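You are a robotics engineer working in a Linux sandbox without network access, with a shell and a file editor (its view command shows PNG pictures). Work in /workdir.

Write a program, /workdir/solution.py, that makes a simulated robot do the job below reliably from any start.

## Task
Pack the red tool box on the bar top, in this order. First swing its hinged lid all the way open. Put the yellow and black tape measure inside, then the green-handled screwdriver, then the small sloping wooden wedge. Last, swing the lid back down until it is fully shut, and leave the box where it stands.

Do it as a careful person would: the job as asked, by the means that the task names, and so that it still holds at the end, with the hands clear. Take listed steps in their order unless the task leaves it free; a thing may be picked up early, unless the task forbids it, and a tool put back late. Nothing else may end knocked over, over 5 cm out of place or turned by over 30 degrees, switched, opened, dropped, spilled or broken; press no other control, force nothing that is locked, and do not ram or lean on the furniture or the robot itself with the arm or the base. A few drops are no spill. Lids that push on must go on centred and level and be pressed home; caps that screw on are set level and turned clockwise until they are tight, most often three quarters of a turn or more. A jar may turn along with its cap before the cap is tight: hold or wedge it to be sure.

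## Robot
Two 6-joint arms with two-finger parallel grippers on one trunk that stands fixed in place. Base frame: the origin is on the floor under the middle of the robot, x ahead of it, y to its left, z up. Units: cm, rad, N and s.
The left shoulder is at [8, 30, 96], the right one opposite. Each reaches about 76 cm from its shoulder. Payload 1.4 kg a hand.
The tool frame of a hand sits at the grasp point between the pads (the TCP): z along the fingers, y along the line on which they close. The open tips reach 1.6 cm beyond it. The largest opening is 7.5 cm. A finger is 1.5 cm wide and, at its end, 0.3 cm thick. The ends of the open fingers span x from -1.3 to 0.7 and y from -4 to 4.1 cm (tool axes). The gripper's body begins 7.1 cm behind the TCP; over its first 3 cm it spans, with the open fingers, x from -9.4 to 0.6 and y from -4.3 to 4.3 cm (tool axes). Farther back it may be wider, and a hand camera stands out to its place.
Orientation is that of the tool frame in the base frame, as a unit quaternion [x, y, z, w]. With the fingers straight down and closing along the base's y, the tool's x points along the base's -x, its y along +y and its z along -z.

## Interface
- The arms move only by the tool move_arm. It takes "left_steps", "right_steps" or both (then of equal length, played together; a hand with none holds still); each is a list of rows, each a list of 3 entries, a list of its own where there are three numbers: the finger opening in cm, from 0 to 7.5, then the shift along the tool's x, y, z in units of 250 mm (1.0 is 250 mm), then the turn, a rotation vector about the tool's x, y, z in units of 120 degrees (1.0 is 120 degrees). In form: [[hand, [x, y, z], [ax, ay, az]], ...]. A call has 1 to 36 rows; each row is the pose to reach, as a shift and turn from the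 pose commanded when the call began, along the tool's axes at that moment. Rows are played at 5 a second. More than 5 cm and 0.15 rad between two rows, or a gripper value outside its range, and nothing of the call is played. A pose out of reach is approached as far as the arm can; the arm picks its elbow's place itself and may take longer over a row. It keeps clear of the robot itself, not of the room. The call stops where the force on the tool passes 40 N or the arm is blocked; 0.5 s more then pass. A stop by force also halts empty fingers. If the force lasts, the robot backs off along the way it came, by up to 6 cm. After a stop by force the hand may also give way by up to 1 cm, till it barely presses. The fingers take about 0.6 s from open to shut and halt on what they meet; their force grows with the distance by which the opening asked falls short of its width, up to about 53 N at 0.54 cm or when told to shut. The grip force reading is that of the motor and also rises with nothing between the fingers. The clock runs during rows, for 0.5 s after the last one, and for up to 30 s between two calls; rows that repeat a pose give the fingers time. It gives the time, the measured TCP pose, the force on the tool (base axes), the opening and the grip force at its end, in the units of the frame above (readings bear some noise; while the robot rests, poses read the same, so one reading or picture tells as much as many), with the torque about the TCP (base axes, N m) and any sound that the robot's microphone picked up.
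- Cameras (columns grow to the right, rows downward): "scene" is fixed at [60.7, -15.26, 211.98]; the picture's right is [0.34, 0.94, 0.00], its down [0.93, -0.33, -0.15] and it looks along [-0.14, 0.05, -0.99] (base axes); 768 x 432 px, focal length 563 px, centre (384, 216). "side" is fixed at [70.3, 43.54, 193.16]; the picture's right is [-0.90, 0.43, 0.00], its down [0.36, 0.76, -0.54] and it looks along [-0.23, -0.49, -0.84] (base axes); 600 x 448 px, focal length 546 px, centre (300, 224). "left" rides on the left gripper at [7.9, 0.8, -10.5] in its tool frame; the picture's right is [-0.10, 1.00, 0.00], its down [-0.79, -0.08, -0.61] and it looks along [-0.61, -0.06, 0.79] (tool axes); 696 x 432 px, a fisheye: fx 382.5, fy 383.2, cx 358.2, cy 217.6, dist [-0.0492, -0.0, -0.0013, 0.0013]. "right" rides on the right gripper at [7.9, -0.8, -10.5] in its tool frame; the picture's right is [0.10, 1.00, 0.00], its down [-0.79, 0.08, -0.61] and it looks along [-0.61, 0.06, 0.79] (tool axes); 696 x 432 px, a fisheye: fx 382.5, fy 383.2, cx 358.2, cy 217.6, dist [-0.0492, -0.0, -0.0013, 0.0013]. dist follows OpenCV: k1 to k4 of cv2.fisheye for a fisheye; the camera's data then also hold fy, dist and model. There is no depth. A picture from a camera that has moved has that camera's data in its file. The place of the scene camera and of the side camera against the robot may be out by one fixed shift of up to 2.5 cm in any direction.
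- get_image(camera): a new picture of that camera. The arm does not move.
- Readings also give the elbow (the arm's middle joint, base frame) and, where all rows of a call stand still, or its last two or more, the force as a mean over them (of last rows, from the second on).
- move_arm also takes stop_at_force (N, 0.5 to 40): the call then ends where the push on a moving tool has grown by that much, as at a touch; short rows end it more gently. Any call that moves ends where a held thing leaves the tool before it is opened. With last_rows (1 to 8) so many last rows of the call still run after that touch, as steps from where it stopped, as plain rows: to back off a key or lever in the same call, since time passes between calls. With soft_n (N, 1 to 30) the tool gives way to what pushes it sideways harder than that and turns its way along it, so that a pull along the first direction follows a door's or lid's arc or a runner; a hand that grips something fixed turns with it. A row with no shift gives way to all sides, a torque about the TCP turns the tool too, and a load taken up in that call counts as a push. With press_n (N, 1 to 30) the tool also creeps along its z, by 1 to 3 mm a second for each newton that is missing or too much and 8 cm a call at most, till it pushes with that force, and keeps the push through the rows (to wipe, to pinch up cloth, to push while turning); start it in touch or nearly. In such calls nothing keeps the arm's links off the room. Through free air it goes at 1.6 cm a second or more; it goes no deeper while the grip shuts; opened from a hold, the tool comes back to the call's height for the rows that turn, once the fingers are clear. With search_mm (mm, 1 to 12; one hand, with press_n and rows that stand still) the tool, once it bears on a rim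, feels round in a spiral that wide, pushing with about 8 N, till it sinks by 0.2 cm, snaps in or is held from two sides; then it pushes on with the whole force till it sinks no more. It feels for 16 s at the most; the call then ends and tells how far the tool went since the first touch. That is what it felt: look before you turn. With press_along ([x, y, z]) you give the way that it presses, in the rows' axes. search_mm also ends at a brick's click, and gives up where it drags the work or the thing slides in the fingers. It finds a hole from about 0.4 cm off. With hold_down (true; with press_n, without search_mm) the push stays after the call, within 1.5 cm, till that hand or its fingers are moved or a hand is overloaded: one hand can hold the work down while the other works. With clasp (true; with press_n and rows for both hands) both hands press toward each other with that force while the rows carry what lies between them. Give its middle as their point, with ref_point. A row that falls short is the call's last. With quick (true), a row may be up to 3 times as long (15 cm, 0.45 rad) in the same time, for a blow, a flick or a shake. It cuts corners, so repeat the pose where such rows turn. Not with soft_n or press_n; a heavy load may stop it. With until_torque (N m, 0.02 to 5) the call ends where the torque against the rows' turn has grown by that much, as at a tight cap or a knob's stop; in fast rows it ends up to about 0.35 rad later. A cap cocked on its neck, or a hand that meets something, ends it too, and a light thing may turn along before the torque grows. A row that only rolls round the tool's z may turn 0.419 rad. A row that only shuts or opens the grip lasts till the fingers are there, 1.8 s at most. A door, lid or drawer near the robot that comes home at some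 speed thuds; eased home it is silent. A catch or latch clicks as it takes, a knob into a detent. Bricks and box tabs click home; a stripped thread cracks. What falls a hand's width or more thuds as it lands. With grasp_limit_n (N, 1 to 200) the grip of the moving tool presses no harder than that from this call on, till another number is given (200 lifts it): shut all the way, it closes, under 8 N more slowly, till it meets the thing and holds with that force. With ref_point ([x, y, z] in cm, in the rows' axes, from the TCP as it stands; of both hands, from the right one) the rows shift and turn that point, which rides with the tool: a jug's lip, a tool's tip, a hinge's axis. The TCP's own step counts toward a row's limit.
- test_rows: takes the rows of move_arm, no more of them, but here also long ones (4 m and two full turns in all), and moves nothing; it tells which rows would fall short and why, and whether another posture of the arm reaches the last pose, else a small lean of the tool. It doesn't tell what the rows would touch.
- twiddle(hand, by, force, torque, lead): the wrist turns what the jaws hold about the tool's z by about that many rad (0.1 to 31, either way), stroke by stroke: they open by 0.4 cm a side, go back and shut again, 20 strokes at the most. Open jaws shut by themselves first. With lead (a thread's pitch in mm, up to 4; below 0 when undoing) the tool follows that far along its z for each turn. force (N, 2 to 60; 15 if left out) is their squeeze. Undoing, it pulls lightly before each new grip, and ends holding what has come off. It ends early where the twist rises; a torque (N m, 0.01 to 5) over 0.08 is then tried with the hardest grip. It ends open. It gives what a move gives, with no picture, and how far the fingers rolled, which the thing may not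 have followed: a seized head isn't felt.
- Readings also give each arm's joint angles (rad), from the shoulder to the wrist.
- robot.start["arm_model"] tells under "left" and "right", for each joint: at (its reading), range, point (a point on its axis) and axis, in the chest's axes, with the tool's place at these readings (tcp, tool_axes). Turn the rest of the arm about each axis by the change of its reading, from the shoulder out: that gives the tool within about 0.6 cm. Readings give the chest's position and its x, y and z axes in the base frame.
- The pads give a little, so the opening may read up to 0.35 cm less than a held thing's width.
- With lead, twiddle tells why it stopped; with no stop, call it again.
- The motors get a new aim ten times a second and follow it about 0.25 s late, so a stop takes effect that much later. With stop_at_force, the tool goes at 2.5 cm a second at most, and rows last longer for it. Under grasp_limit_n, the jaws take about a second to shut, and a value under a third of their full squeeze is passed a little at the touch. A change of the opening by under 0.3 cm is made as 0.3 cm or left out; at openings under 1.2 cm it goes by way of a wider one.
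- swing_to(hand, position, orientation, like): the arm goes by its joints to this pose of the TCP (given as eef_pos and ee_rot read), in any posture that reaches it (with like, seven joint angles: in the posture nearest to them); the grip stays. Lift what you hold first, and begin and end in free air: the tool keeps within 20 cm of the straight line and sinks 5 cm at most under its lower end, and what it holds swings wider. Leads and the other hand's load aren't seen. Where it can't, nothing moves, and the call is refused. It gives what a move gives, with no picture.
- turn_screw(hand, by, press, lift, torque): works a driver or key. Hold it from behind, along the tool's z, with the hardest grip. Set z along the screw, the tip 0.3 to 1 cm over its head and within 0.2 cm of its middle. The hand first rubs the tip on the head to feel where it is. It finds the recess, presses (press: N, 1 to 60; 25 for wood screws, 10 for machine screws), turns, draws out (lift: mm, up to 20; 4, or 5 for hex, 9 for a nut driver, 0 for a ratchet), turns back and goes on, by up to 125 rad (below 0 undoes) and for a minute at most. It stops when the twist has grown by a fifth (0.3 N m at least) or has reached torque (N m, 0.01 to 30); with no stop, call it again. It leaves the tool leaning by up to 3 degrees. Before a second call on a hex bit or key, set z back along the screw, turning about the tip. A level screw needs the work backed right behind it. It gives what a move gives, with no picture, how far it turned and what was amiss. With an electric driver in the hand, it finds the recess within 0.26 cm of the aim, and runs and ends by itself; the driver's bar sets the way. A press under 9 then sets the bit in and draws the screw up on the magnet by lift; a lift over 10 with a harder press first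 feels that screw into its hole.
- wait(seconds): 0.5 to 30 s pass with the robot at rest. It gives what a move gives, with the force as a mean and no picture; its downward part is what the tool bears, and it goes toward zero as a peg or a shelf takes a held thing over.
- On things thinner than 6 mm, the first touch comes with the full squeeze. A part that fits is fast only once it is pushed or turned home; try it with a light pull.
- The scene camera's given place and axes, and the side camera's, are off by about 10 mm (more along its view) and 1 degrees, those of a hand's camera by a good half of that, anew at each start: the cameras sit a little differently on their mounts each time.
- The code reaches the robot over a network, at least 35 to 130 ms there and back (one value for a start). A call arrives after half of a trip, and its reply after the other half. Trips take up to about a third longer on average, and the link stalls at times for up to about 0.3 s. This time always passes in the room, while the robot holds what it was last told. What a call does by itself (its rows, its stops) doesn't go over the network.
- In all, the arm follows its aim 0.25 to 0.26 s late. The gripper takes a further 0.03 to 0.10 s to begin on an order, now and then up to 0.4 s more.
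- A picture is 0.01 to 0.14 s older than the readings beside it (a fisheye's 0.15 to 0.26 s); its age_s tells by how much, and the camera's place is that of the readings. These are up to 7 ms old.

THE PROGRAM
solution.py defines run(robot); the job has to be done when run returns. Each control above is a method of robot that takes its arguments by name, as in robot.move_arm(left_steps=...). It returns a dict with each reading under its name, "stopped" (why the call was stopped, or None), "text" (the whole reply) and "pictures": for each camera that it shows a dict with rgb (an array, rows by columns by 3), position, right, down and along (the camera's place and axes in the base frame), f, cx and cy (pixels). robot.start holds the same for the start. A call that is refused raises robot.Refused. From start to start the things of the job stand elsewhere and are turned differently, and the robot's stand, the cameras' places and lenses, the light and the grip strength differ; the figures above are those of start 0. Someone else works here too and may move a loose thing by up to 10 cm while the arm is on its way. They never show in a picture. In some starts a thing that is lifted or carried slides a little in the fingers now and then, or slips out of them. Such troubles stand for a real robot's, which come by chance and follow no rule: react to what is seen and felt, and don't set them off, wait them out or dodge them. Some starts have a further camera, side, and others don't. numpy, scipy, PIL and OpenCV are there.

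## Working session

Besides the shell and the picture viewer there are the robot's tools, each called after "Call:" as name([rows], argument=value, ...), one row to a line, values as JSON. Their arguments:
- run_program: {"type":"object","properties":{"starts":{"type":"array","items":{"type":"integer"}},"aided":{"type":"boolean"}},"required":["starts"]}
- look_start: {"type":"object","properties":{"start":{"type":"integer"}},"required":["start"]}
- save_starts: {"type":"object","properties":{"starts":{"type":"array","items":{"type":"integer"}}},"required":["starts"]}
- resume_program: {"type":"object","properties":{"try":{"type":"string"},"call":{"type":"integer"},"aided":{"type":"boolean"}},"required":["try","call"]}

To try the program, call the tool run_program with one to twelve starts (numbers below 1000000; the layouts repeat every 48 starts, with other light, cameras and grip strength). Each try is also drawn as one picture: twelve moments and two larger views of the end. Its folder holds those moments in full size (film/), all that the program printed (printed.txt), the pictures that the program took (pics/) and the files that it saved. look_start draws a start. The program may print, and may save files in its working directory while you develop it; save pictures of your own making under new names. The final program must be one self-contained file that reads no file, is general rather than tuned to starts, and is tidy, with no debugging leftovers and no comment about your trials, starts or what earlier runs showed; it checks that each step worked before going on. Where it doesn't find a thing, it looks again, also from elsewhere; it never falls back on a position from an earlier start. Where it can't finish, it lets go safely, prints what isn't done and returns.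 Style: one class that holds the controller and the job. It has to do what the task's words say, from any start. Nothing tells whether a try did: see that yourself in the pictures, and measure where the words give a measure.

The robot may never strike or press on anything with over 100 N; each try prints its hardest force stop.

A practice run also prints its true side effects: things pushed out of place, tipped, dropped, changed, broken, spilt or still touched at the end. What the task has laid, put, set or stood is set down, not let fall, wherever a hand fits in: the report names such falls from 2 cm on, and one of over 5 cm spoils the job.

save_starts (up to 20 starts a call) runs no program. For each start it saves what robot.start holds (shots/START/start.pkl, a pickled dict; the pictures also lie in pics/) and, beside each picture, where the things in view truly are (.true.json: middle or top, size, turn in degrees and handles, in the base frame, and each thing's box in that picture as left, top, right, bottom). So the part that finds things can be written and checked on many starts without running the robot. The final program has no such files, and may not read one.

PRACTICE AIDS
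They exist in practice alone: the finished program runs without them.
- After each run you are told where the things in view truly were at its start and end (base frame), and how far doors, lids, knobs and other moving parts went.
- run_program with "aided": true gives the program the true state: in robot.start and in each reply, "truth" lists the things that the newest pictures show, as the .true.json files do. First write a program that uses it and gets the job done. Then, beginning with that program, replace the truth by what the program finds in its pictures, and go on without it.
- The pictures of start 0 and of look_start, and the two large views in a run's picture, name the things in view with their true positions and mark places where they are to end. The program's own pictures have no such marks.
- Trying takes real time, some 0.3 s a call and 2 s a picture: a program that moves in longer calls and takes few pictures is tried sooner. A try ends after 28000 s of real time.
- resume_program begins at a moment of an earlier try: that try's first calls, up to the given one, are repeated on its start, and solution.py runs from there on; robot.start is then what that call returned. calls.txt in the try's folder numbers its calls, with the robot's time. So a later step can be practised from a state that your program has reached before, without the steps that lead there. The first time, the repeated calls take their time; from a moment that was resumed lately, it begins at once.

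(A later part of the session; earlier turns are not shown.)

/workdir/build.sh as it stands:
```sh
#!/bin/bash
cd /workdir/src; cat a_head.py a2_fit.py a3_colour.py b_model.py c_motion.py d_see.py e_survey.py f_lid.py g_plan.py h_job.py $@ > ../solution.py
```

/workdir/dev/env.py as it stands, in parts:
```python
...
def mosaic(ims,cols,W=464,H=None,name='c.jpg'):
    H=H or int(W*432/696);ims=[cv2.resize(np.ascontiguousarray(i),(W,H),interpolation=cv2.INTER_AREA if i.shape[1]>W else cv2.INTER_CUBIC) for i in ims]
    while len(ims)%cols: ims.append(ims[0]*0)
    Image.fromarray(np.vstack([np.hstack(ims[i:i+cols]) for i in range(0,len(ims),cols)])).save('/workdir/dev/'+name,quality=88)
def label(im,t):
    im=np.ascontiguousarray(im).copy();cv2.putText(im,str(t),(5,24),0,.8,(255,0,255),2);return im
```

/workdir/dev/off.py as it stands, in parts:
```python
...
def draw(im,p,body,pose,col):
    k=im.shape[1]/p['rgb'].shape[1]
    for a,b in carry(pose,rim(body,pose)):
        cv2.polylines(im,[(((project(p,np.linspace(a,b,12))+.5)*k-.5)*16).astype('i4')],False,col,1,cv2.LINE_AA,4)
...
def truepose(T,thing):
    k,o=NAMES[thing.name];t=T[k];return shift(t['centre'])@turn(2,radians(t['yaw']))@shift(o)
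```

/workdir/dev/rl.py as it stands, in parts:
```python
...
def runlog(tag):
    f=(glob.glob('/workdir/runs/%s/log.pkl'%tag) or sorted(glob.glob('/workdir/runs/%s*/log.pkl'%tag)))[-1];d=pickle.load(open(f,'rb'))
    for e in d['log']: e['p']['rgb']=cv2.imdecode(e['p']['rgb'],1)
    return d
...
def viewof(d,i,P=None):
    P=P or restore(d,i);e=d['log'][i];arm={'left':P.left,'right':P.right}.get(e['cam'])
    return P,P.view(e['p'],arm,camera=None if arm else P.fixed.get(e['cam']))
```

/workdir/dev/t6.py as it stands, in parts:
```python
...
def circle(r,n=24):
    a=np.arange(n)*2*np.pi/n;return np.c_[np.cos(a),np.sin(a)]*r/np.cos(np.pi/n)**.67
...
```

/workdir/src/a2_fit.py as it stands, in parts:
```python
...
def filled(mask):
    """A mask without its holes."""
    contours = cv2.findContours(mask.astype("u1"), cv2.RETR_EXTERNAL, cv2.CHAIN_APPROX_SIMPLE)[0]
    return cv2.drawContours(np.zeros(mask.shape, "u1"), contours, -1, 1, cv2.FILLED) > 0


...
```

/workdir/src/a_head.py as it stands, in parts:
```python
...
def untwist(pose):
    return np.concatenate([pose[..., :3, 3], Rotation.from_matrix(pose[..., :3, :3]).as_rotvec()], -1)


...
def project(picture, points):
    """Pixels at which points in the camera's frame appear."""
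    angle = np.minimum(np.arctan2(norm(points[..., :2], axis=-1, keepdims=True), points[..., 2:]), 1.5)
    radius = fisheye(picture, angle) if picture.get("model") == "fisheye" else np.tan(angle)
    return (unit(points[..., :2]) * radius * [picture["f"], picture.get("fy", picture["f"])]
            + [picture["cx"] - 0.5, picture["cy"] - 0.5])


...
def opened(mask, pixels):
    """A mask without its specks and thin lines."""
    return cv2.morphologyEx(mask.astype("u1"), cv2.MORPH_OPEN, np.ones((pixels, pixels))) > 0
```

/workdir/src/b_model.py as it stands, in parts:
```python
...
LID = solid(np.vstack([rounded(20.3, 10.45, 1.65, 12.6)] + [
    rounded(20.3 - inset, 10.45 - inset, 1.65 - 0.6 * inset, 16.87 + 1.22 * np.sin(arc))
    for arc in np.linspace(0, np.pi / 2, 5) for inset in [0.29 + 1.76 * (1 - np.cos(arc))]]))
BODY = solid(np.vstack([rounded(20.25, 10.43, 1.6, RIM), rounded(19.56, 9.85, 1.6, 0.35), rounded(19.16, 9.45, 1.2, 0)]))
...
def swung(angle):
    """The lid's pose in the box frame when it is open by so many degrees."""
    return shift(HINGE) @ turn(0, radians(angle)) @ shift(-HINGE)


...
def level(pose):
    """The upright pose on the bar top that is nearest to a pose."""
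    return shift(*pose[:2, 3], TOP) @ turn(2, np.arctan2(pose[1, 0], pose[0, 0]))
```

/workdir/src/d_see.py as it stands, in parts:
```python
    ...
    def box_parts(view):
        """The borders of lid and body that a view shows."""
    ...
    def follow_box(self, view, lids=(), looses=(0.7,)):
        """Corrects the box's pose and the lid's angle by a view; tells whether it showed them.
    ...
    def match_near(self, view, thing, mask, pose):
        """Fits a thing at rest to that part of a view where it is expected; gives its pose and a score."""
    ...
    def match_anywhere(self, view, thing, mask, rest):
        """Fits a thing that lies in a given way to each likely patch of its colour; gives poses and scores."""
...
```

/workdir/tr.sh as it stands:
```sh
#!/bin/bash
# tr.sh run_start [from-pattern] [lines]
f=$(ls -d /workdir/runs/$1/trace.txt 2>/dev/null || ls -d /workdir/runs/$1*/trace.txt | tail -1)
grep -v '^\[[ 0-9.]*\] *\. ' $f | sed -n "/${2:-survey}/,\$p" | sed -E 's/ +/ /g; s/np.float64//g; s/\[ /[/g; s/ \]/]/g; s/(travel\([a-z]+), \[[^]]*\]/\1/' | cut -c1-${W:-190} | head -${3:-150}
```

View /workdir/dev/c.jpg

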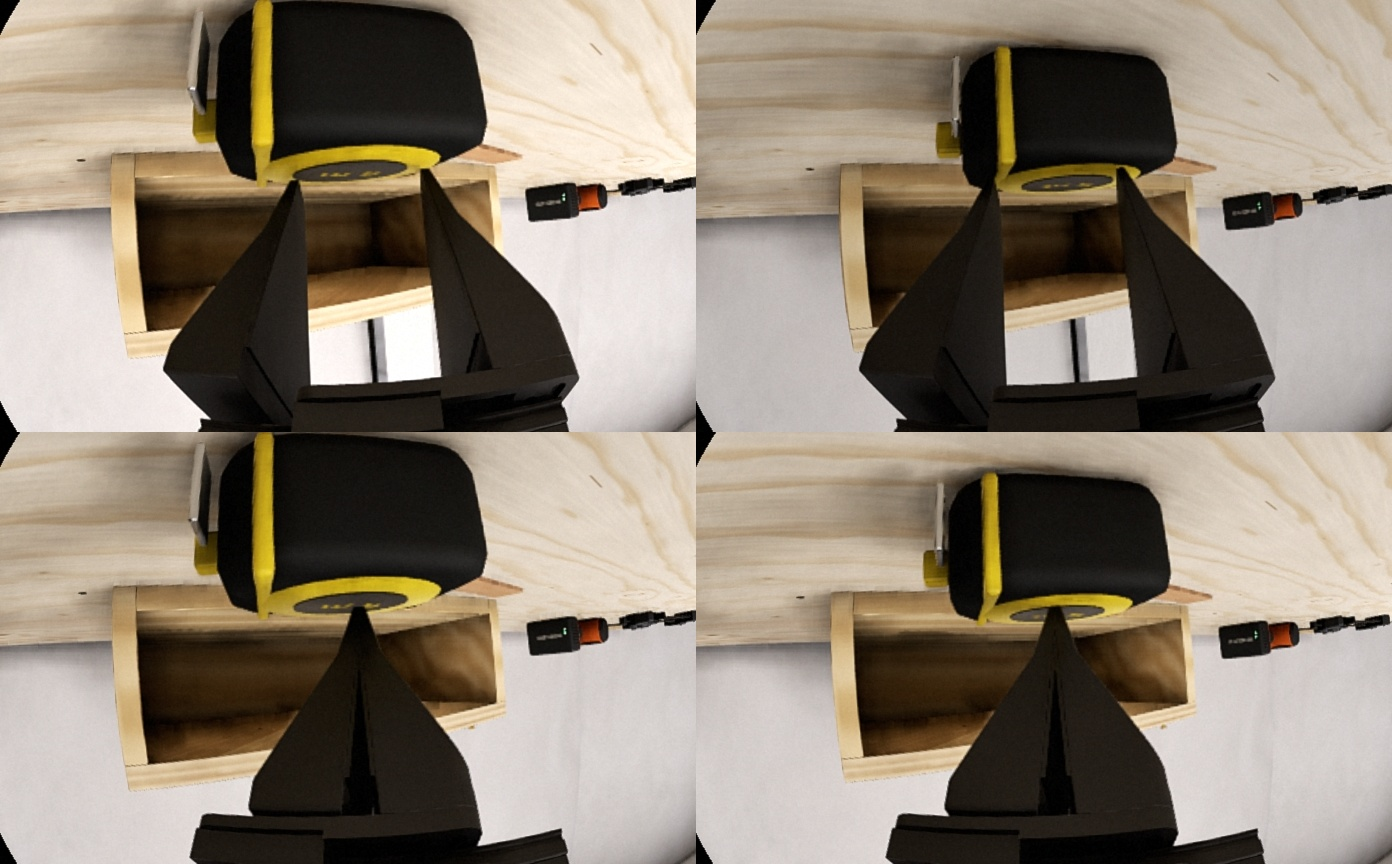

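```bash
cd /workdir; for t in $(ls runs | grep -E '^02[0-5]'); do L=$(W=300 ./tr.sh $t '> lower_lip' 200 | tac | sed '/> lower_lip/q' | tac | grep -E 'slide' | head -3 | sed -E 's/.*miss \[([^ ]+) ([^ ]+) ([^ ]+).*lid ([^ ]+) box.*/(\1 \2 \3) \4/' | tr '\n' ' '); B=$(./tr.sh $t 'shut_lid' 200 | sed -n '/> lift_lip/,/< leave_cage/p' | grep follow_box | sed -E 's/.*True box \[([^]]*)\].*/\1/' | awk '{x[NR]=$1;y[NR]=$2;z[NR]=$3} END{printf "R-L out %.2f z %.2f", -0.5*(x[2]-x[1])+0.87*(y[2]-y[1]), z[2]-z[1]}'); [ -n "$L" ] && echo "$t $B | $L"; done
```

```text
020_start0 R-L out -0.11 z -0.09 | (-0.12 -0.59 -0.28) 4.5 (0.03 0.27 -0.05) 1.5 (0.06 -0.22 0.1) -0.0 
020_start2 R-L out -0.46 z 0.27 | (0.12 -0.21 -0.18) 2.8 (0.08 0.34 -0.13) 0.9 (0.21 -1.72 0.27) 0.7 
020_start33 R-L out -0.39 z -0.06 | (-0.16 -0.2 -0.) 3.0 (-0.07 -0.17 -0.12) 3.0 (0.06 -0.1 0.19) -0.0 
020_start4 R-L out -0.23 z 0.18 | (0.19 -0.11 -0.16) 3.3 (0.15 0.17 -0.22) 2.1 (-0.47 -0.27 0.53) -0.0 
020_start6 R-L out -0.47 z -0.36 | (0.13 -0.14 -0.19) 3.1 (0.12 0.22 -0.15) 2.2 (-0.42 0.08 0.48) -0.0 
021_start13 R-L out -0.23 z -0.22 | (0.11 -0.23 -0.1) 3.0 (0.01 0.13 -0.06) 1.2 (-0.03 -0.08 0.06) -0.0 
021_start14 R-L out -0.30 z 0.03 | (-0.1 0.31 -0.19) 2.1 (-0.05 0.74 -0.38) 0.6 (0.12 -1.61 -0.13) 0.5 
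021_start3 R-L out -0.71 z 0.05 | (-0.19 0.63 -0.07) 1.2 (-0.01 0.74 -0.27) 0.7 (0.1 -1.63 -0.11) 0.7 
021_start5 R-L out -0.16 z -0.19 | (-0.01 -0.26 -0.11) 4.1 (-0.02 0.02 -0.18) 2.5 (-0.04 -0.04 0.06) -0.0 
024_start1057 R-L out -0.41 z 0.37 | (0.19 -0.55 -0.25) 5.2 (0.22 -0.38 -0.37) 4.3 (0.01 -0.08 0.04) -0.0 
024_start2031 R-L out -0.20 z 0.15 | (-0.23 0.56 -0.18) 1.9 (-0.16 0.84 -0.53) 0.8 (-0.06 -1.4 -0.22) 0.6 
024_start4026 R-L out -0.45 z 0.28 | (0.23 -0.5 -0.26) 5.0 (0.36 -0.53 -0.41) 4.7 (0.14 -1.44 0.) 0.4 
024_start5037 R-L out 0.62 z 0.18 | (0.18 -0.28 -0.15) 3.6 (-0.05 -1.93 -0.15) -0.0 (-0.04 -0.15 0.05) -0.0 
025_start123456 R-L out 0.02 z 0.02 | (0.16 -0.7 -0.26) 5.5 (0.01 -0.58 -0.25) 4.4 (-0.03 -0.24 -0.12) -0.0 
025_start234567 R-L out 0.11 z 0.41 | (0.3 -0.41 -0.32) 4.9 (0.43 -0.19 -0.43) 4.3 (-0.04 -0.09 0.02) -0.0 
025_start3002 R-L out -0.17 z 0.10 | (-0.05 -0.12 -0.17) 3.4 (0.06 0.24 -0.38) 2.3 (0.08 -0.29 -0.02) -0.0 
025_start345678 R-L out -0.28 z -0.20 | (0.11 -0.45 -0.19) 4.1 (0.11 -0.4 -0.09) 3.0 (0.01 -0.07 0.04) -0.0 
025_start456789 R-L out -0.47 z 0.26 | (0.56 -0.61 -0.71) 4.5 (0.57 -0.44 -0.72) 3.8 (0.69 -2.21 -0.38) 1.7 
025_start5037 R-L out -0.06 z 0.25 | (0.1 -0.12 -0.13) 4.2 (0.04 -0.07 -0.21) 3.0 (0.04 -0.21 0.06) -0.0 
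025_start567891 R-L out -0.44 z 0.29 | (-0.01 -0.15 -0.13) 4.4 (0.1 0.13 -0.34) 3.0 (0.17 -1.34 0.01) 0.5 
025_start6029 R-L out -0.08 z -0.14 | (0.12 -0.36 -0.15) 3.9 (0.02 0. -0.18) 2.1 (-0.05 -0.06 0.) -0.0 
025_start678912 R-L out -0.65 z -0.07 | (-0.02 -0.35 -0.14) 4.4 (0.05 -0.07 -0.08) 3.0 (-0.09 0.03 0.04) -0.0 ls: cannot access '/workdir/runs/022_start1*/trace.txt': No such file or directory
ls: cannot access '/workdir/runs/022_start1*/trace.txt': No such file or directory
```

```bash
cd /workdir; W=220 ./tr.sh 025_start678912 '> open_lid' 400 | sed '/< open_lid/q' | grep -E 'follow_box|swing_hook|slide\(left|choose_facing|heard' | sed -E 's/ w 7.50//; s/z\[[^]]*\]//' | head -75
```

```text
[39 89.8] = choose_facing() -> <[0. 0. 0.] > 
[41 95.1] = follow_box(view) -> True box [53.9 -5.98 89.46] 29.8 lid -0.0 | true [53.0, -6.3, 95.6] -150.0 lid -0.0 
[42 97.1] = slide(left, <[46.72 5.98 104.63] >, 1.00) -> True miss [-0. 0.29 0.06 -0. -0. 0.] w 7.49 lid -0.0 box [53.0, -6.3] 
[44 99.5] = slide(left, <[47.32 4.94 104.63] >, 1.00) -> True miss [-0.07 0.14 0.06 -0. -0. -0.] w 7.49 lid -0.0 box [53.0, -6.3] 
[45 100.5] = slide(left, <[47.62 4.42 104.64] >, 1.00) -> True miss [-0.01 0.09 0.06 -0. -0. -0.01] w 7.49 lid -0.0 box [53.0, -6.3] 
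[46 104.4] = swing_hook(<[0. 0. 0.] >, 0, 16) -> True box [53.9 -5.98 89.46] 29.8 lid 16.0 | true [53.0, -6.3, 95.7] -150.0 lid -0.0 
[47 104.4] = follow_box(view, [1]) -> True box [54.41 -6. 89.31] 29.1 lid 1.2 | true [53.0, -6.3, 95.7] -150.0 lid -0.0 
[48 106.6] = slide(left, <[48.11 3.49 110.94] >, 1.20, [0. 0. 0.]) -> True miss [-0.06 -0.76 -0.14 0.02 0. -0.02] w 7.49 lid -0.0 box [53.0, -6.3] 
[49 108.8] = slide(left, <[45.68 7.86 110.99] >, 1.20, [0. 0. 0.]) -> True miss [-0.02 -0.44 -0.01 0. -0. -0.01] w 7.49 lid -0.0 box [53.0, -6.3] 
[53 121.6] = follow_box(view, (1, 35, 70, 105), (0.7, 5)) -> True box [54.28 -6.58 89.53] 29.2 lid 0.0 | true [53.0, -6.3, 95.7] -150.0 lid -0.0 
[55 129.5] = choose_facing() -> <[0. 0. 0.] > 
[57 134.8] = follow_box(view) -> True box [53.73 -6.14 89.55] 30.0 lid -0.3 | true [53.0, -6.3, 95.7] -150.0 lid -0.0 
[58 136.8] = slide(left, <[46.57 5.64 104.75] >, 1.00) -> True miss [0.06 0.47 -0.01 -0.01 -0. 0.01] w 7.49 lid -0.0 box [53.0, -6.3] 
[60 139.5] = slide(left, <[47.17 4.6 104.75] >, 1.00) -> True miss [-0.09 0.08 -0. -0. -0. -0.] w 7.49 lid -0.0 box [53.0, -6.3] 
[61 140.5] = slide(left, <[47.47 4.08 104.75] >, 1.00) -> True miss [0.01 0.07 -0.01 -0. 0. -0.] w 7.49 lid -0.0 box [53.0, -6.3] 
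[62 144.3] = swing_hook(<[0. 0. 0.] >, 0, 16) -> True box [53.73 -6.14 89.55] 30.0 lid 16.0 | true [53.0, -6.3, 95.7] -150.0 lid -0.0 
[63 144.3] = follow_box(view, [1]) -> True box [54.36 -5.98 89.28] 29.5 lid 1.3 | true [53.0, -6.3, 95.7] -150.0 lid -0.0 
[64 146.6] = slide(left, <[47.9 3.27 111.05] >, 1.20, [0. 0. 0.]) -> True miss [-0.16 -0.63 -0.08 0.01 0. -0.02] w 7.49 lid -0.0 box [53.0, -6.3] 
[65 148.8] = slide(left, <[45.44 7.62 111.1] >, 1.20, [0. 0. 0.]) -> True miss [-0.03 -0.53 -0.06 0.01 0. -0.02] w 7.49 lid -0.0 box [53.0, -6.3] 
[69 161.4] = follow_box(view, (1, 35, 70, 105), (0.7, 5)) -> True box [54.38 -6.5 89.59] 29.3 lid 0.0 | true [53.0, -6.3, 95.7] -150.0 lid -0.0 
[71 169.5] = choose_facing() -> <[0. 0. 0.] > 
[73 174.9] = follow_box(view) -> True box [54.26 -5.73 89.38] 29.0 lid 0.3 | true [53.0, -6.3, 95.7] -150.0 lid -0.0 
[74 176.9] = slide(left, <[47.39 6.05 104.68] >, 1.00) -> True miss [0.06 0.47 -0.01 -0.01 -0. 0.01] w 7.49 lid -0.0 box [53.0, -6.3] 
[78 181.1] = slide(left, <[47.98 5. 104.68] >, 1.00) -> True miss [-0.04 -0.02 -0.04 0. 0. -0.01] w 7.49 lid -0.0 box [53.0, -6.3] 
[79 182.1] = slide(left, <[48.27 4.48 104.68] >, 1.00) -> True miss [0.05 -0.16 -0.02 0. 0. -0.01] w 7.49 lid -0.0 box [53.0, -6.3] 
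[80 185.9] = swing_hook(<[0. 0. 0.] >, 0.30, 16) -> True box [54.26 -5.73 89.38] 29.0 lid 16.0 | true [53.0, -6.3, 95.7] -150.0 lid -0.0 
[81 185.9] = follow_box(view, [1]) -> True box [54.39 -5.98 89.18] 29.0 lid 1.3 | true [53.0, -6.3, 95.7] -150.0 lid -0.0 
[82 188.2] = slide(left, <[48.6 3.79 110.87] >, 1.20, [0. 0. 0.]) -> True miss [0.09 -0.79 -0.14 0.02 0. -0.02] w 7.49 lid -0.0 box [53.0, -6.3] 
[83 190.4] = slide(left, <[46.18 8.17 110.91] >, 1.20, [0. 0. 0.]) -> True miss [-0.02 -0.53 -0.1 0.01 0. -0.02] w 7.49 lid -0.0 box [53.0, -6.3] 
[87 203.8] = follow_box(view, (1, 35, 70, 105), (0.7, 5)) -> True box [54.44 -6.51 89.49] 29.5 lid 0.1 | true [53.0, -6.3, 95.7] -150.0 lid -0.0 
[89 212.3] = choose_facing() -> <[0. 0. 0.] > 
[91 217.6] = follow_box(view) -> True box [54.1 -5.9 89.45] 29.2 lid 0.1 | true [53.0, -6.3, 95.7] -150.0 lid -0.0 
[92 219.6] = slide(left, <[47.26 5.73 104.68] >, 1.00) -> True miss [-0.02 0.55 0.04 -0.01 0. 0.01] w 7.49 lid -0.0 box [53.0, -6.3] 
[94 222.1] = slide(left, <[47.85 4.68 104.68] >, 1.00) -> True miss [0.15 -0.01 -0.07 -0. 0. -0.] w 7.49 lid -0.0 box [53.0, -6.3] 
[95 223.1] = slide(left, <[48.14 4.16 104.68] >, 1.00) -> True miss [0. -0.08 -0. 0. 0. -0.01] w 7.49 lid -0.0 box [53.0, -6.3] 
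[96 226.9] = swing_hook(<[0. 0. 0.] >, 0.11, 16) -> True box [54.1 -5.9 89.45] 29.2 lid 16.0 | true [53.0, -6.3, 95.7] -150.0 lid -0.0 
[97 226.9] = follow_box(view, [1]) -> True box [54.39 -6.07 89.39] 29.0 lid 1.1 | true [53.0, -6.3, 95.7] -150.0 lid -0.0 
[98 229.2] = slide(left, <[48.4 3.6 110.94] >, 1.20, [0. 0. 0.]) -> True miss [0.08 -0.71 -0.13 0.02 0.01 -0.02] w 7.49 lid -0.0 box [53.0, -6.3] 
[99 231.4] = slide(left, <[45.98 7.98 110.99] >, 1.20, [0. 0. 0.]) -> True miss [0.1 -0.59 -0.11 0.01 0. -0.02] w 7.49 lid -0.0 box [53.0, -6.3] 
[103 244.2] = follow_box(view, (1, 35, 70, 105), (0.7, 5)) -> True box [54.29 -6.71 89.43] 29.3 lid 0.1 | true [53.0, -6.3, 95.7] -150.0 lid -0.0 
[105 252.5] = choose_facing() -> <[0. 0. 0.] > 
[107 257.9] = follow_box(view) -> True box [53.96 -6.03 89.66] 29.3 lid -0.6 | true [53.0, -6.3, 95.7] -150.0 lid -0.0 
[108 259.9] = slide(left, <[47.19 5.46 104.84] >, 1.00) -> True miss [0.07 0.33 0.06 -0. 0. 0.] w 7.49 lid -0.0 box [53.0, -6.3] 
[114 265.8] = slide(left, <[47.77 4.41 104.85] >, 1.00) -> True miss [0.03 0.17 0.07 -0. -0. -0.] w 7.49 lid -0.0 box [53.0, -6.3] 
[117 268.4] = slide(left, <[48.07 3.89 104.85] >, 1.00) -> True miss [0.09 -0.16 0. 0. -0. 0.] w 7.49 lid -0.0 box [53.0, -6.3] 
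[118 272.3] = swing_hook(<[0. 0. 0.] >, 0, 16) -> True box [53.96 -6.03 89.66] 29.3 lid 16.0 | true [53.3, -6.6, 95.7] -151.0 lid 17.1 
[119 272.3] = follow_box(view, [1]) -> True box [54.47 -6.63 89.56] 29.4 lid 17.5 | true [53.3, -6.6, 95.7] -151.0 lid 17.1 
[123 275.8] = follow_box(view, [1]) -> True box [54.65 -6.72 89.74] 29.1 lid 17.6 | true [53.3, -6.6, 95.7] -151.0 lid 17.2 
[129 286.8] = slide(left, <[48.26 3.47 111.15] >, 1.20, [0. 0. 0.]) -> True miss [0.16 -0.63 -0.09 0.01 0. -0.] w 7.49 lid 21.6 box [53.3, -6.6] 
[130 289.0] = slide(left, <[45.83 7.84 111.2] >, 1.20, [0. 0. 0.]) -> True miss [0.12 -0.75 -0.03 0.01 0. -0.01] w 7.49 lid 21.6 box [53.3, -6.6] 
[135 302.9] = follow_box(view) -> True box [54.65 -6.65 89.44] 29.0 lid 104.3 | true [53.3, -6.6, 95.7] -151.0 lid 105.0 
[140 313.4] = follow_box(view, (1, 35, 70, 105), (0.7, 5)) -> True box [54.6 -7.02 89.5] 28.6 lid 105.7 | true [53.3, -6.6, 95.7] -151.0 lid 105.0 
```

```bash
cd /workdir/dev; cat v1.py | head -40; cat rl.py; grep -n "picture" ../runs/025_start678912/trace.txt | sed -n 14,22p; grep -n "picture" ../runs/025_start345678/trace.txt | sed -n 14,22p
```

```text
from rl import *
# v1.py tag i j k ... : pictures with the state after (next log entry) drawn
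d=runlog(sys.argv[1]);ims=[]
for i in map(int,sys.argv[2:]):
    P=restore(d,i);e=d['log'][i];Q=restore(d,min(i+1,len(d['log'])-1));arm={'left':P.left,'right':P.right}.get(e['cam'])
    im=(255*(e['p']['rgb']/255.)**float(os.environ.get('G',.7))).astype('u1').copy()
    cam=P.tool(arm)@arm.mount if arm else P.fixed[e['cam']] if P.fixed[e['cam']] is not None else camera_pose(e['p'])
    for t,t2 in zip(P.things,Q.things):
        if arm and arm.held is t:
            draw(im,e['p'],t.bright[0],inv(arm.mount)@t.in_hand,(0,255,255));draw(im,e['p'],t.bright[0],inv(arm.mount)@t2.in_hand,(255,0,255))
        elif t.pose is not None and os.environ.get('ALL'):
            draw(im,e['p'],t.bright[0],inv(cam)@t.pose,(0,255,255))
    if os.environ.get('BOX'):
        draw(im,e['p'],BODY,inv(cam)@P.box,(0,255,0));draw(im,e['p'],LID,inv(cam)@P.box@swung(P.lid),(0,255,0))
    ims.append(label(im,i))
mosaic(ims,int(os.environ.get('C',3)),int(os.environ.get('W',520)))
"""replay helpers for logs written by z_debug"""
from off import *
class Rob:
    Refused=type('Refused',(Exception,),{})
    def __init__(s,start): s.start=start
def runlog(tag):
    f=(glob.glob('/workdir/runs/%s/log.pkl'%tag) or sorted(glob.glob('/workdir/runs/%s*/log.pkl'%tag)))[-1];d=pickle.load(open(f,'rb'))
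    for e in d['log']: e['p']['rgb']=cv2.imdecode(e['p']['rgb'],1)
    return d
def restore(d,i):
    P=Packer(Rob(d['start']));s=d['log'][i]['state'];P.box,P.lid,P.fixed=s['box'],s['lid'],dict(s['fixed'])
    for t in P.things: vars(t).update(s['things'][t.name])
    for a in P.arms:
        vars(a).update(s['arms'][a.name]);a.held=next((t for t in P.things if t.name==a.held),None)
    return P
def viewof(d,i,P=None):
    P=P or restore(d,i);e=d['log'][i];arm={'left':P.left,'right':P.right}.get(e['cam'])
    return P,P.view(e['p'],arm,camera=None if arm else P.fixed.get(e['cam']))
60:[ 33   67.1]   picture 13 right
63:[ 35   73.0]   picture 14 right
66:[ 37   76.9]   picture 15 right
80:[ 41   95.1]     picture 16 left
96:[ 47  104.4]     picture 17 right
113:[ 53  121.6]       picture 18 left
126:[ 57  134.8]     picture 19 left
142:[ 63  144.3]     picture 20 right
159:[ 69  161.4]       picture 21 left
60:[ 33   65.6]   picture 13 right
63:[ 35   68.8]   picture 14 right
66:[ 37   74.9]   picture 15 right
80:[ 41   94.5]     picture 16 left
95:[ 46  102.7]     picture 17 right
112:[ 52  120.2]       picture 18 left
125:[ 56  133.9]     picture 19 left
143:[ 64  144.6]     picture 20 right
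160:[ 70  162.1]       picture 21 left
```

```bash
cd /workdir; ./build.sh z_debug.py; cd dev; cat > v5.py <<'E'
from rl import *
ims=[]
for spec in sys.argv[1:]:
    tag,i=spec.split(':');i=int(i);d=runlog(tag);P,v=viewof(d,i);b0=P.box
    P.follow_box(v);im=(255*(v.picture['rgb']/255.)**.7).astype('u1').copy()
    for bodies,border in P.box_parts(v):
        for px in project(v.picture,border.rays): cv2.circle(im,tuple(np.round(px).astype(int).tolist()),1,(0,0,255) if bodies[0] is LID else (255,0,255),-1)
    draw(im,v.picture,BODY,inv(v.camera)@P.box,(0,255,0));draw(im,v.picture,LID,inv(v.camera)@P.box@swung(P.lid),(0,255,255))
    print(tag,i,untwist(inv(level(b0))@P.box));ims.append(label(im,i))
mosaic(ims,2,696)
E
OMP_NUM_THREADS=1 python v5.py 025_start678912:16 025_start345678:16 025_start123456:16 025_start6029:16
```

```text
025_start678912 16 [-0.21  0.66 -0.04 -0.   -0.01  0.  ]
025_start345678 16 [ 0.37  0.84  0.14 -0.   -0.01 -0.  ]
025_start123456 16 [ 0.09 -0.15 -0.   -0.01 -0.   -0.01]
025_start6029 16 [-0.4   0.22  0.14 -0.01 -0.   -0.01]
```

View /workdir/dev/c.jpg

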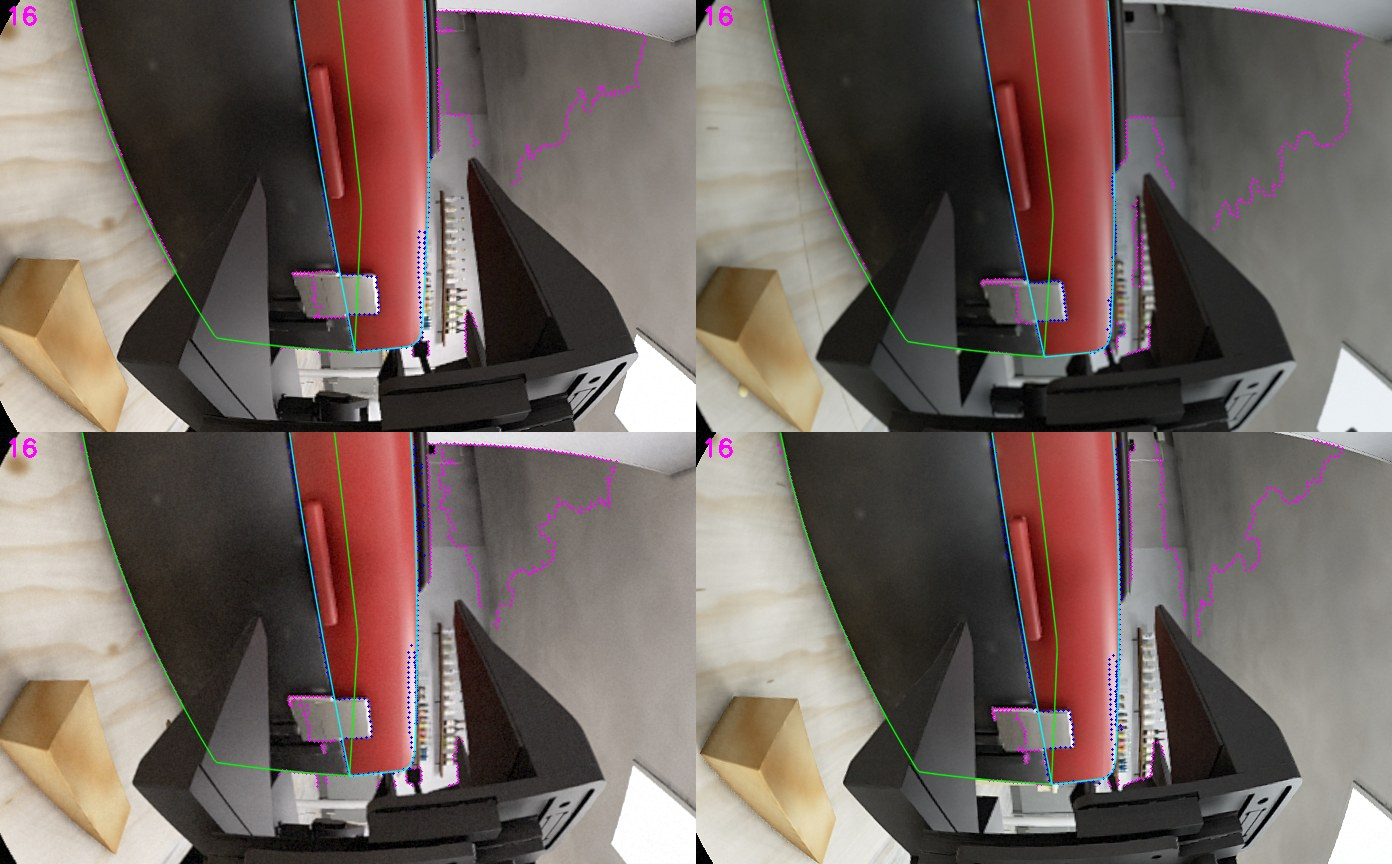

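```bash
cd /workdir; cat dev/ed.py; W=200 ./tr.sh 025_start5037 '> pack(wedge' 90 | grep -vE 'landings|confirm|picture'; W=200 ./tr.sh 025_start234567 '> pack(tape' 45 | grep -vE 'landings|confirm'
```

```text
def _p(p): return '/workdir/src/'+p+('' if p.endswith('.py') else '.py')
def sub(p,a,b,cnt=1):
    p=_p(p);s=open(p).read();assert a in s,(p,a);open(p,'w').write(s.replace(a,b) if cnt==0 else s.replace(a,b,cnt))
def span(p,a,b,new):
    p=_p(p);s=open(p).read();i=s.index(a);j=s.index(b,i) if b else len(s);open(p,'w').write(s[:i]+new+s[j:])
[174 367.5] > pack(wedge)
[174 367.5] > locate(wedge)
[175 367.5] = sight(view, wedge) -> True <[55.56 12.94 90.85] z[0. -0. 1.]> yaw 29 s0.97 | err [0.57 -0.68 -0.32] 1 deg 
[175 367.5] < locate -> None <[55.56 12.94 90.85] z[0. -0. 1.]> yaw 29 s0.97 | err [0.57 -0.68 -0.32] 1 deg 
[175 367.5] > plan(wedge)
[175 367.5] < plan -> move(right stage<[52.8 -36.79 89.5] z[0. 0. 1.]> cost 8.6) (6s cpu)
[175 367.5] > pick(right, wedge, n=1 [1.53])
[176 376.3] = grip(right, 5.90) -> None miss [-0.17 -0.01 0.02 -0.01 0. -0.01] w 5.88 
[177 380.6] = travel(right) -> True miss [-0.21 0.08 -0.01 -0. -0.01 0.] w 5.88 
[178 380.6] = sight(view, wedge) -> True <[55.54 12.93 91.59] z[0. 0. 1.]> yaw 29 s0.74 | err [0.55 -0.69 0.42] 1 deg 
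[179 382.0] = slide(right, <[50.37 9.2 97.54] z[0.59 0.43 -0.68]>) -> True miss [-0.13 0.17 -0.02 -0.01 0. -0.] w 5.88 
[179 382.0] = settle(right, [0.25, 0.3, 0.25], 8) -> True miss [-0.13 0.17 -0.02 -0.01 0. -0.] w 5.88 
[180 382.0] = sight(view, wedge) -> False <[55.54 12.93 91.59] z[0. 0. 1.]> yaw 29 s0.74 | err [0.55 -0.69 0.42] 1 deg 
[181 382.0] = sight(view, wedge) -> True <[55.98 13.15 91.71] z[0. -0. 1.]> yaw 29 s0.69 | err [1. -0.46 0.54] 1 deg 
[182 384.9] = slide(right, <[52.29 10.5 95.95] z[0.6 0.43 -0.68]>, 0.90) -> True miss [-0.01 0.17 0.15 -0.01 0. 0.] w 5.88 
[182 384.9] = slide(right, <[55.5 12.8 92.29] z[0.6 0.43 -0.68]>, 0.90) -> False miss [-0.01 0.17 0.15 -0.01 0. 0.] w 5.88 
[182 384.9] > release(right, 5.90)
[183 386.4] = grip(right, 5.90) -> None miss [0.03 0.16 0.16 -0.01 0. 0.] w 5.88 
[183 386.4] < release -> None 
[184 388.4] = slide(right, <[49.6 8.58 99.01] z[0.6 0.43 -0.68]>) -> True miss [-0.38 0.01 -0.18 -0. -0.01 0.01] w 5.88 
[184 388.4] < pick -> False 
[184 388.4] > locate(wedge)
[185 388.4] = sight(view, wedge) -> True <[55.34 13.02 90.96] z[0. -0. 1.]> yaw 29 s0.99 | err [0.36 -0.59 -0.21] 1 deg 
[185 388.4] < locate -> None <[55.34 13.02 90.96] z[0. -0. 1.]> yaw 29 s0.99 | err [0.36 -0.59 -0.21] 1 deg 
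[185 388.4] > plan(wedge)
[185 388.4] < plan -> move(right stage<[53.8 -48.32 89.5] z[0. 0. 1.]> cost 12.8) (7s cpu)
[185 388.4] > pick(right, wedge, n=1 [1.39])
[186 396.5] = grip(right, 5.90) -> None miss [-0.34 0. -0.14 -0. -0.01 0.01] w 5.88 
[187 398.5] = travel(right) -> True miss [-0.31 -0.34 -0.16 0.01 -0.01 0.01] w 5.88 
[188 398.5] = sight(view, wedge) -> True <[55.67 13.13 91.57] z[-0. -0. 1.]> yaw 29 s0.73 | err [0.69 -0.49 0.4] 1 deg 
[189 400.4] = slide(right, <[51.45 8.91 97.09] z[0.53 0.52 -0.67]>) -> True miss [-0.19 -0.44 -0.05 0. -0. 0.] w 5.88 
[190 401.4] = settle(right, [0.25, 0.3, 0.25], 8) -> True miss [0.16 0.25 0.1 -0. 0. 0.] w 5.88 
[191 401.4] = sight(view, wedge) -> True <[55.59 13.04 91.57] z[-0. -0. 1.]> yaw 30 s0.69 | err [0.6 -0.57 0.4] 0 deg 
[192 403.8] = slide(right, <[52.71 10.11 95.44] z[0.52 0.52 -0.67]>, 0.90) -> True miss [0.1 0.35 0.12 -0.01 0. -0.] w 5.88 
[192 403.8] = slide(right, <[55.54 12.95 91.77] z[0.52 0.52 -0.67]>, 0.90) -> False miss [0.1 0.35 0.12 -0.01 0. -0.] w 5.88 
[192 403.8] > release(right, 5.90)
[193 405.2] = grip(right, 5.90) -> None miss [0.1 0.35 0.12 -0.01 0. -0.] w 5.88 
[193 405.2] < release -> None 
[194 407.2] = slide(right, <[50.37 7.76 98.47] z[0.52 0.52 -0.67]>) -> True miss [-0.16 0.27 -0.2 -0. -0. 0.] w 5.88 
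[194 407.2] < pick -> False 
[194 407.2] > locate(wedge)
[195 407.2] = sight(view, wedge) -> True <[54.95 13.24 91.22] z[0. -0. 1.]> yaw 29 s0.97 | err [-0.03 -0.37 0.05] 1 deg 
[195 407.2] < locate -> None <[54.95 13.24 91.22] z[0. -0. 1.]> yaw 29 s0.97 | err [-0.03 -0.37 0.05] 1 deg 
[195 407.2] > plan(wedge)
[195 407.2] < plan -> move(right stage<[53.44 -47.25 89.5] z[0. 0. 1.]> cost 12.5) (6s cpu)
[195 407.2] > pick(right, wedge, n=1 [1.84])
[196 414.6] = grip(right, 5.90) -> None miss [-0.17 0.38 -0.14 -0. -0. -0.] w 5.88 
[197 416.4] = travel(right) -> True miss [-0.38 0.07 -0.21 0. -0.01 0.] w 5.88 
[198 416.4] = sight(view, wedge) -> True <[55.33 13.31 91.74] z[-0. -0. 1.]> yaw 29 s0.74 | err [0.35 -0.31 0.57] 1 deg 
[199 418.3] = slide(right, <[49.76 9.86 97.56] z[0.62 0.39 -0.68]>) -> True miss [0.07 0.32 0.03 -0. -0. -0.] w 5.88 
[200 419.1] = settle(right, [0.25, 0.3, 0.25], 8) -> True miss [-0.01 0. -0.01 0. -0. -0.] w 5.88 
[201 419.1] = sight(view, wedge) -> True <[55.35 13.22 91.57] z[0. -0. 1.]> yaw 29 s0.69 | err [0.36 -0.39 0.4] 1 deg 
[202 421.8] = slide(right, <[51.35 10.74 95.71] z[0.62 0.39 -0.68]>, 0.90) -> True miss [0.08 0.11 0.09 -0. 0. -0.] w 5.88 
[203 424.2] = slide(right, <[54.64 12.79 92.06] z[0.62 0.39 -0.68]>, 0.90) -> True miss [0.22 0.17 0.14 -0. 0. -0.] w 5.88 
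[203 424.2] = settle(right, [0.4, 1, 0.2], 2) -> True miss [0.22 0.17 0.14 -0. 0. -0.] w 5.88 
[204 425.8] = grip(right, 0) -> None miss [0.42 0.2 0. 0. 0.01 -0.] w 3.50 
[205 428.9] = rise(right, 5, [0, 0, 0.6]) -> True 
[206 428.9] = holds(right) -> True w 3.50 s0.69 in_hand [-0.21 0.94 -2.33] | true-est [0.29 -0.4 0.36] tilt 8 est 8 
[206 428.9] < pick -> True 
[206 428.9] > put(right, 4.90, <[53.44 -47.25 89.5] z[0. 0. 1.]>, None)
[206 428.9] = travel(right, 3) -> False miss [-0.23 0.14 -0.33 -0. -0.01 0.] w 3.50 (2s cpu)
[206 428.9] = holds(right) -> True w 3.50 s0.69 in_hand [-0.21 0.94 -2.33] | true-est [0.29 -0.4 0.36] tilt 8 est 8 
[206 428.9] = travel(right, 3) -> False miss [-0.23 0.14 -0.33 -0. -0.01 0.] w 3.50 (3s cpu)
[206 428.9] = holds(right) -> True w 3.50 s0.69 in_hand [-0.21 0.94 -2.33] | true-est [0.29 -0.4 0.36] tilt 8 est 8 
[206 428.9] = travel(right, 3) -> False miss [-0.23 0.14 -0.33 -0. -0.01 0.] w 3.50 (2s cpu)
[206 428.9] = holds(right) -> True w 3.50 s0.69 in_hand [-0.21 0.94 -2.33] | true-est [0.29 -0.4 0.36] tilt 8 est 8 
[70 138.9] > pack(tape measure)
[70 138.9] > locate(tape measure)
[71 138.9] picture 21 left
[71 138.9] = sight(view, tape measure) -> False 
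[72 138.9] picture 22 left
[72 138.9] = sight(view, tape measure) -> False 
[73 138.9] picture 23 right
[73 138.9] = sight(view, tape measure) -> False 
[74 138.9] picture 24 scene
[74 138.9] = sight(view, tape measure) -> True <[59.84 47.22 92.28] z[0. -0. 1.]> yaw -122 s0.76 | err [2.54 0.42 0.58] 2 deg 
[74 138.9] < locate -> None <[59.84 47.22 92.28] z[0. -0. 1.]> yaw -122 s0.76 | err [2.54 0.42 0.58] 2 deg (4s cpu)
[74 138.9] > plan(tape measure)
[74 138.9] < plan -> move(left stage<[54.56 47.8 89.5] z[0. 0. 1.]> cost 5.4) (6s cpu)
[74 138.9] > pick(left, tape measure, n=1 [0.38])
[75 150.2] = grip(left, 7.50) -> None miss [0.12 -0.04 -0.12 -0. -0. 0.] w 7.50 
[76 153.4] = travel(left) -> True miss [0.01 0.21 -0.01 -0. 0. 0.] w 7.50 
[77 153.4] picture 25 left
[77 153.4] = sight(view, tape measure) -> True <[57.27 47.89 91.62] z[0. -0.01 1.]> yaw -119 s0.74 | err [-0.03 1.09 -0.08] 1 deg 
[78 156.1] = slide(left, <[55.73 45.08 96.12] z[0.28 0.51 -0.81]>) -> True miss [-0.29 -0.01 -0.3 0. -0. 0.] w 7.50 
[83 159.8] = settle(left, [0.25, 0.08000000000000007, 0.25], 8) -> True miss [0.06 0.06 -0.1 -0. 0. 0.01] w 7.50 
[84 159.8] picture 26 left
[84 159.8] = sight(view, tape measure) -> True <[57.16 48.06 91.76] z[0. -0.01 1.]> yaw -119 s0.75 | err [-0.14 1.26 0.06] 1 deg 
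[85 161.1] = slide(left, <[55.6 45.24 96.25] z[0.28 0.51 -0.81]>) -> True miss [0.19 0.27 0.01 -0.01 0. 0.01] w 7.50 
[89 164.3] = settle(left, [0.25, 0.08000000000000007, 0.25], 8) -> True miss [0.07 -0.01 0.08 0. -0. -0.01] w 7.50 
[90 164.3] picture 27 left
[90 164.3] = sight(view, tape measure) -> True <[57.3 47.86 91.81] z[-0. -0.01 1.]> yaw -120 s0.76 | err [-0. 1.06 0.11] 0 deg 
[91 165.5] = slide(left, <[55.7 45.06 96.31] z[0.29 0.51 -0.81]>) -> True miss [-0.18 0.07 -0.13 -0. -0. -0.01] w 7.50 
[91 165.5] = settle(left, [0.25, 0.08000000000000007, 0.25], 8) -> True miss [-0.18 0.07 -0.13 -0. -0. -0.01] w 7.50 
[92 165.5] picture 28 left
[92 165.5] = sight(view, tape measure) -> True <[57.4 47.99 91.7] z[-0.01 -0.01 1.]> yaw -121 s0.75 | err [0.1 1.19 -0.] 2 deg 
[93 168.0] = slide(left, <[56.48 46.48 94.16] z[0.31 0.5 -0.81]>, 0.90) -> True miss [0.88 0.23 1.16 -0.01 0.02 0.] w 7.50 
[93 168.0] > release(left, 7.50)
[94 169.4] = grip(left, 7.50) -> None miss [0.92 0.26 1.15 -0.02 0.03 0.] w 7.50 
[94 169.4] < release -> None 
[95 171.3] = slide(left, <[55.09 44.21 97.79] z[0.31 0.5 -0.81]>) -> True miss [-0.35 0.1 -0.06 0. -0.01 -0.01] w 7.50 
[95 171.3] < pick -> False 
[95 171.3] > locate(tape measure)
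[96 171.3] picture 29 left
[96 171.3] = sight(view, tape measure) -> True <[57.92 48.47 91.68] z[-0. -0.01 1.]> yaw -124 s0.77 | err [0.22 1.27 -0.02] 2 deg 
```

```bash
cd /workdir/dev; cat ../src/a3_colour.py; cat t24.py; OMP_NUM_THREADS=1 python t24.py 025_start234567 0 21 25 28 30
```

```text
def colours(picture):
    """Masks of the colours that tell the things apart, judged against the picture's pale parts."""
    image = cv2.GaussianBlur(picture["rgb"].astype("f4"), (0, 0), 0.7)
    sample = image[::4, ::4].reshape(-1, 3)
    pale = np.median(np.vstack([sample[sample.min(1) > np.maximum(0.75 * sample.max(1), 130)], [[210] * 3] * 200]), 0)
    red, green, blue = (image / pale).transpose(2, 0, 1)
    total = red + green + 0.2
    lid = red - green - 1.5 * np.maximum(green - blue, 0) - 0.5 * np.maximum(blue - green - 0.07, 0) > 0.12 * total
    return Record(lid=lid, dark=(np.maximum(red, green) < 0.42) & ~lid,
                  green=green - np.maximum(red, blue) > 0.09 * total,
                  yellow=(green - blue > 0.2 * total) & (abs(red - green) < 0.38 * (green - blue)),
                  wood=(red - blue > 0.105 * total) & (red - green > 0.22 * (green - blue)) & ~lid & (red > 0.25))


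from rl import *
tag=sys.argv[1];k=int(sys.argv[2]);d=runlog(tag);ims=[]
for i in map(int,sys.argv[3:]):
    P,v=viewof(d,i);th=P.things[k];T=d['log'][i]['truth'];O=truepose(T,th)
    mask=getattr(v.masks,th.colour)&~v.hidden;mask=mask if th.dark else filled(opened(mask,3))
    f=lambda p:'%s %.0f'%(p[:3,3]-O[:3,3],np.degrees(norm(untwist(inv(O)@p)[3:])))
    p,s=P.match_near(v,th,mask,th.pose);print(i,'near %.2f'%s,f(p),end=' | ')
    im=v.picture['rgb'].copy()
    for b in th.bright+th.dark[:1]: draw(im,v.picture,b,inv(v.camera)@p,(0,255,255))
    p,s=P.match_near(v,th,mask,O);print('true %.2f'%s,f(p),end=' | ')
    for b in th.bright+th.dark[:1]: draw(im,v.picture,b,inv(v.camera)@p,(255,0,255))
    for p,s in P.match_anywhere(v,th,mask,th.rests[0]): print('any %.2f'%s,f(p),end=' | ')
    print();c=project(v.picture,(inv(v.camera)@O)[:3,3]).astype(int);r=int(8*382/norm((O-v.camera)[:3,3]))
    im=np.pad(im,((300,300),(300,300),(0,0)));ims.append(label(cv2.resize(im[c[1]+300-r:c[1]+300+r,c[0]+300-r:c[0]+300+r],(400,400),interpolation=cv2.INTER_CUBIC),i))
mosaic(ims,4,380,380)Traceback (most recent call last):
  File "/workdir/dev/t24.py", line 7, in <module>
    p,s=P.match_near(v,th,mask,th.pose);print(i,'near %.2f'%s,f(p),end=' | ')
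        ~~~~~~~~~~~~^^^^^^^^^^^^^^^^^^^
  File "<string>", line 668, in match_near
TypeError: unsupported operand type(s) for -: 'NoneType' and 'float'
```

View /workdir/dev/c.jpg

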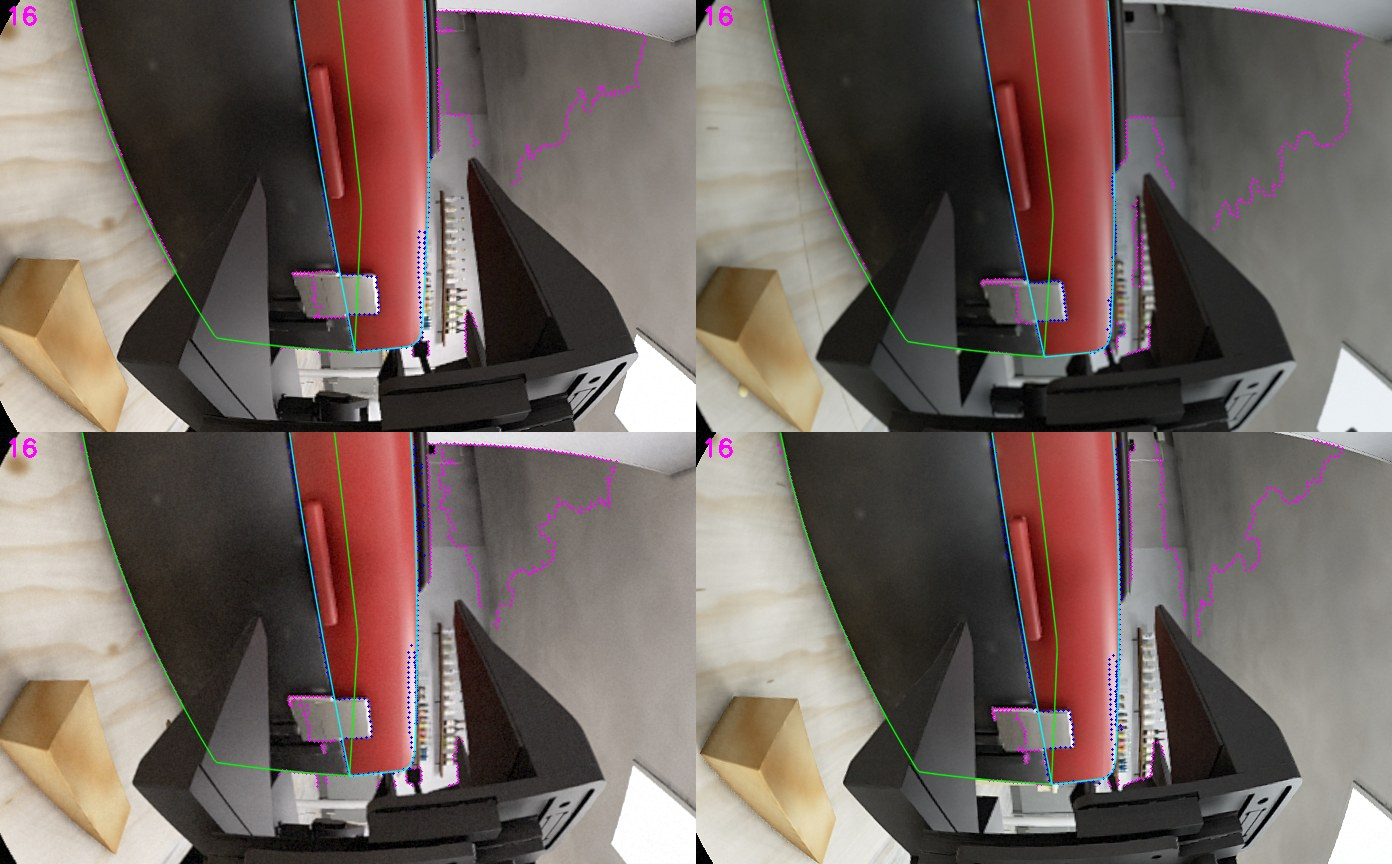

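```bash
cd /workdir/dev; cat > v6.py <<'E'
from rl import *
# v6.py tag k pics : crop, masks and fit
tag=sys.argv[1];k=int(sys.argv[2]);d=runlog(tag);ims=[];ms=[]
for i in map(int,sys.argv[3:]):
    P,v=viewof(d,i);th=P.things[k];T=d['log'][i]['truth'];O=truepose(T,th)
    mask=getattr(v.masks,th.colour)&~v.hidden;mask=mask if th.dark else filled(opened(mask,3))
    f=lambda p:'%s %.0f'%(p[:3,3]-O[:3,3],np.degrees(norm(untwist(inv(O)@p)[3:])))
    im=v.picture['rgb'].copy();m=np.full_like(im,200);m[v.masks.dark]=(60,60,60);m[mask]=(255,255,0);m[v.hidden]//=2
    p,s=P.match_near(v,th,mask,O);print(i,'true %.2f'%s,f(p),end=' | ')
    for b in th.bright+th.dark: draw(m,v.picture,b,inv(v.camera)@p,(255,0,255))
    for p,s in P.match_anywhere(v,th,mask,th.rests[0]): print('any %.2f'%s,f(p),end=' | ')
    print();c=project(v.picture,(inv(v.camera)@O)[:3,3]).astype(int);r=min(280,int(8*382/norm((O-v.camera)[:3,3])))
    for L,x in ((ims,im),(ms,m)):
        x=np.pad(x,((400,400),(400,400),(0,0)));L.append(label(cv2.resize(x[c[1]+400-r:c[1]+400+r,c[0]+400-r:c[0]+400+r],(400,400),interpolation=cv2.INTER_CUBIC),i))
mosaic(ims+ms,len(ims),340,340)
E
OMP_NUM_THREADS=1 python v6.py 025_start234567 0 21 25 28 30
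```

```text
21 true 0.56 [ 0.69  1.25 -0.1 ] 0 | any 0.55 [0.25 1.09 0.19] 1 | 
25 true 0.72 [-0.02  1.12 -0.09] 1 | any 0.62 [-0.15  0.97 -0.01] 2 | 
28 true 0.68 [0.1  1.19 0.  ] 1 | any 0.55 [-0.66  0.09  0.41] 90 | 
30 true 0.73 [ 0.09  1.54 -0.06] 2 | any 0.67 [-0.44  0.89  0.3 ] 0 | 
```

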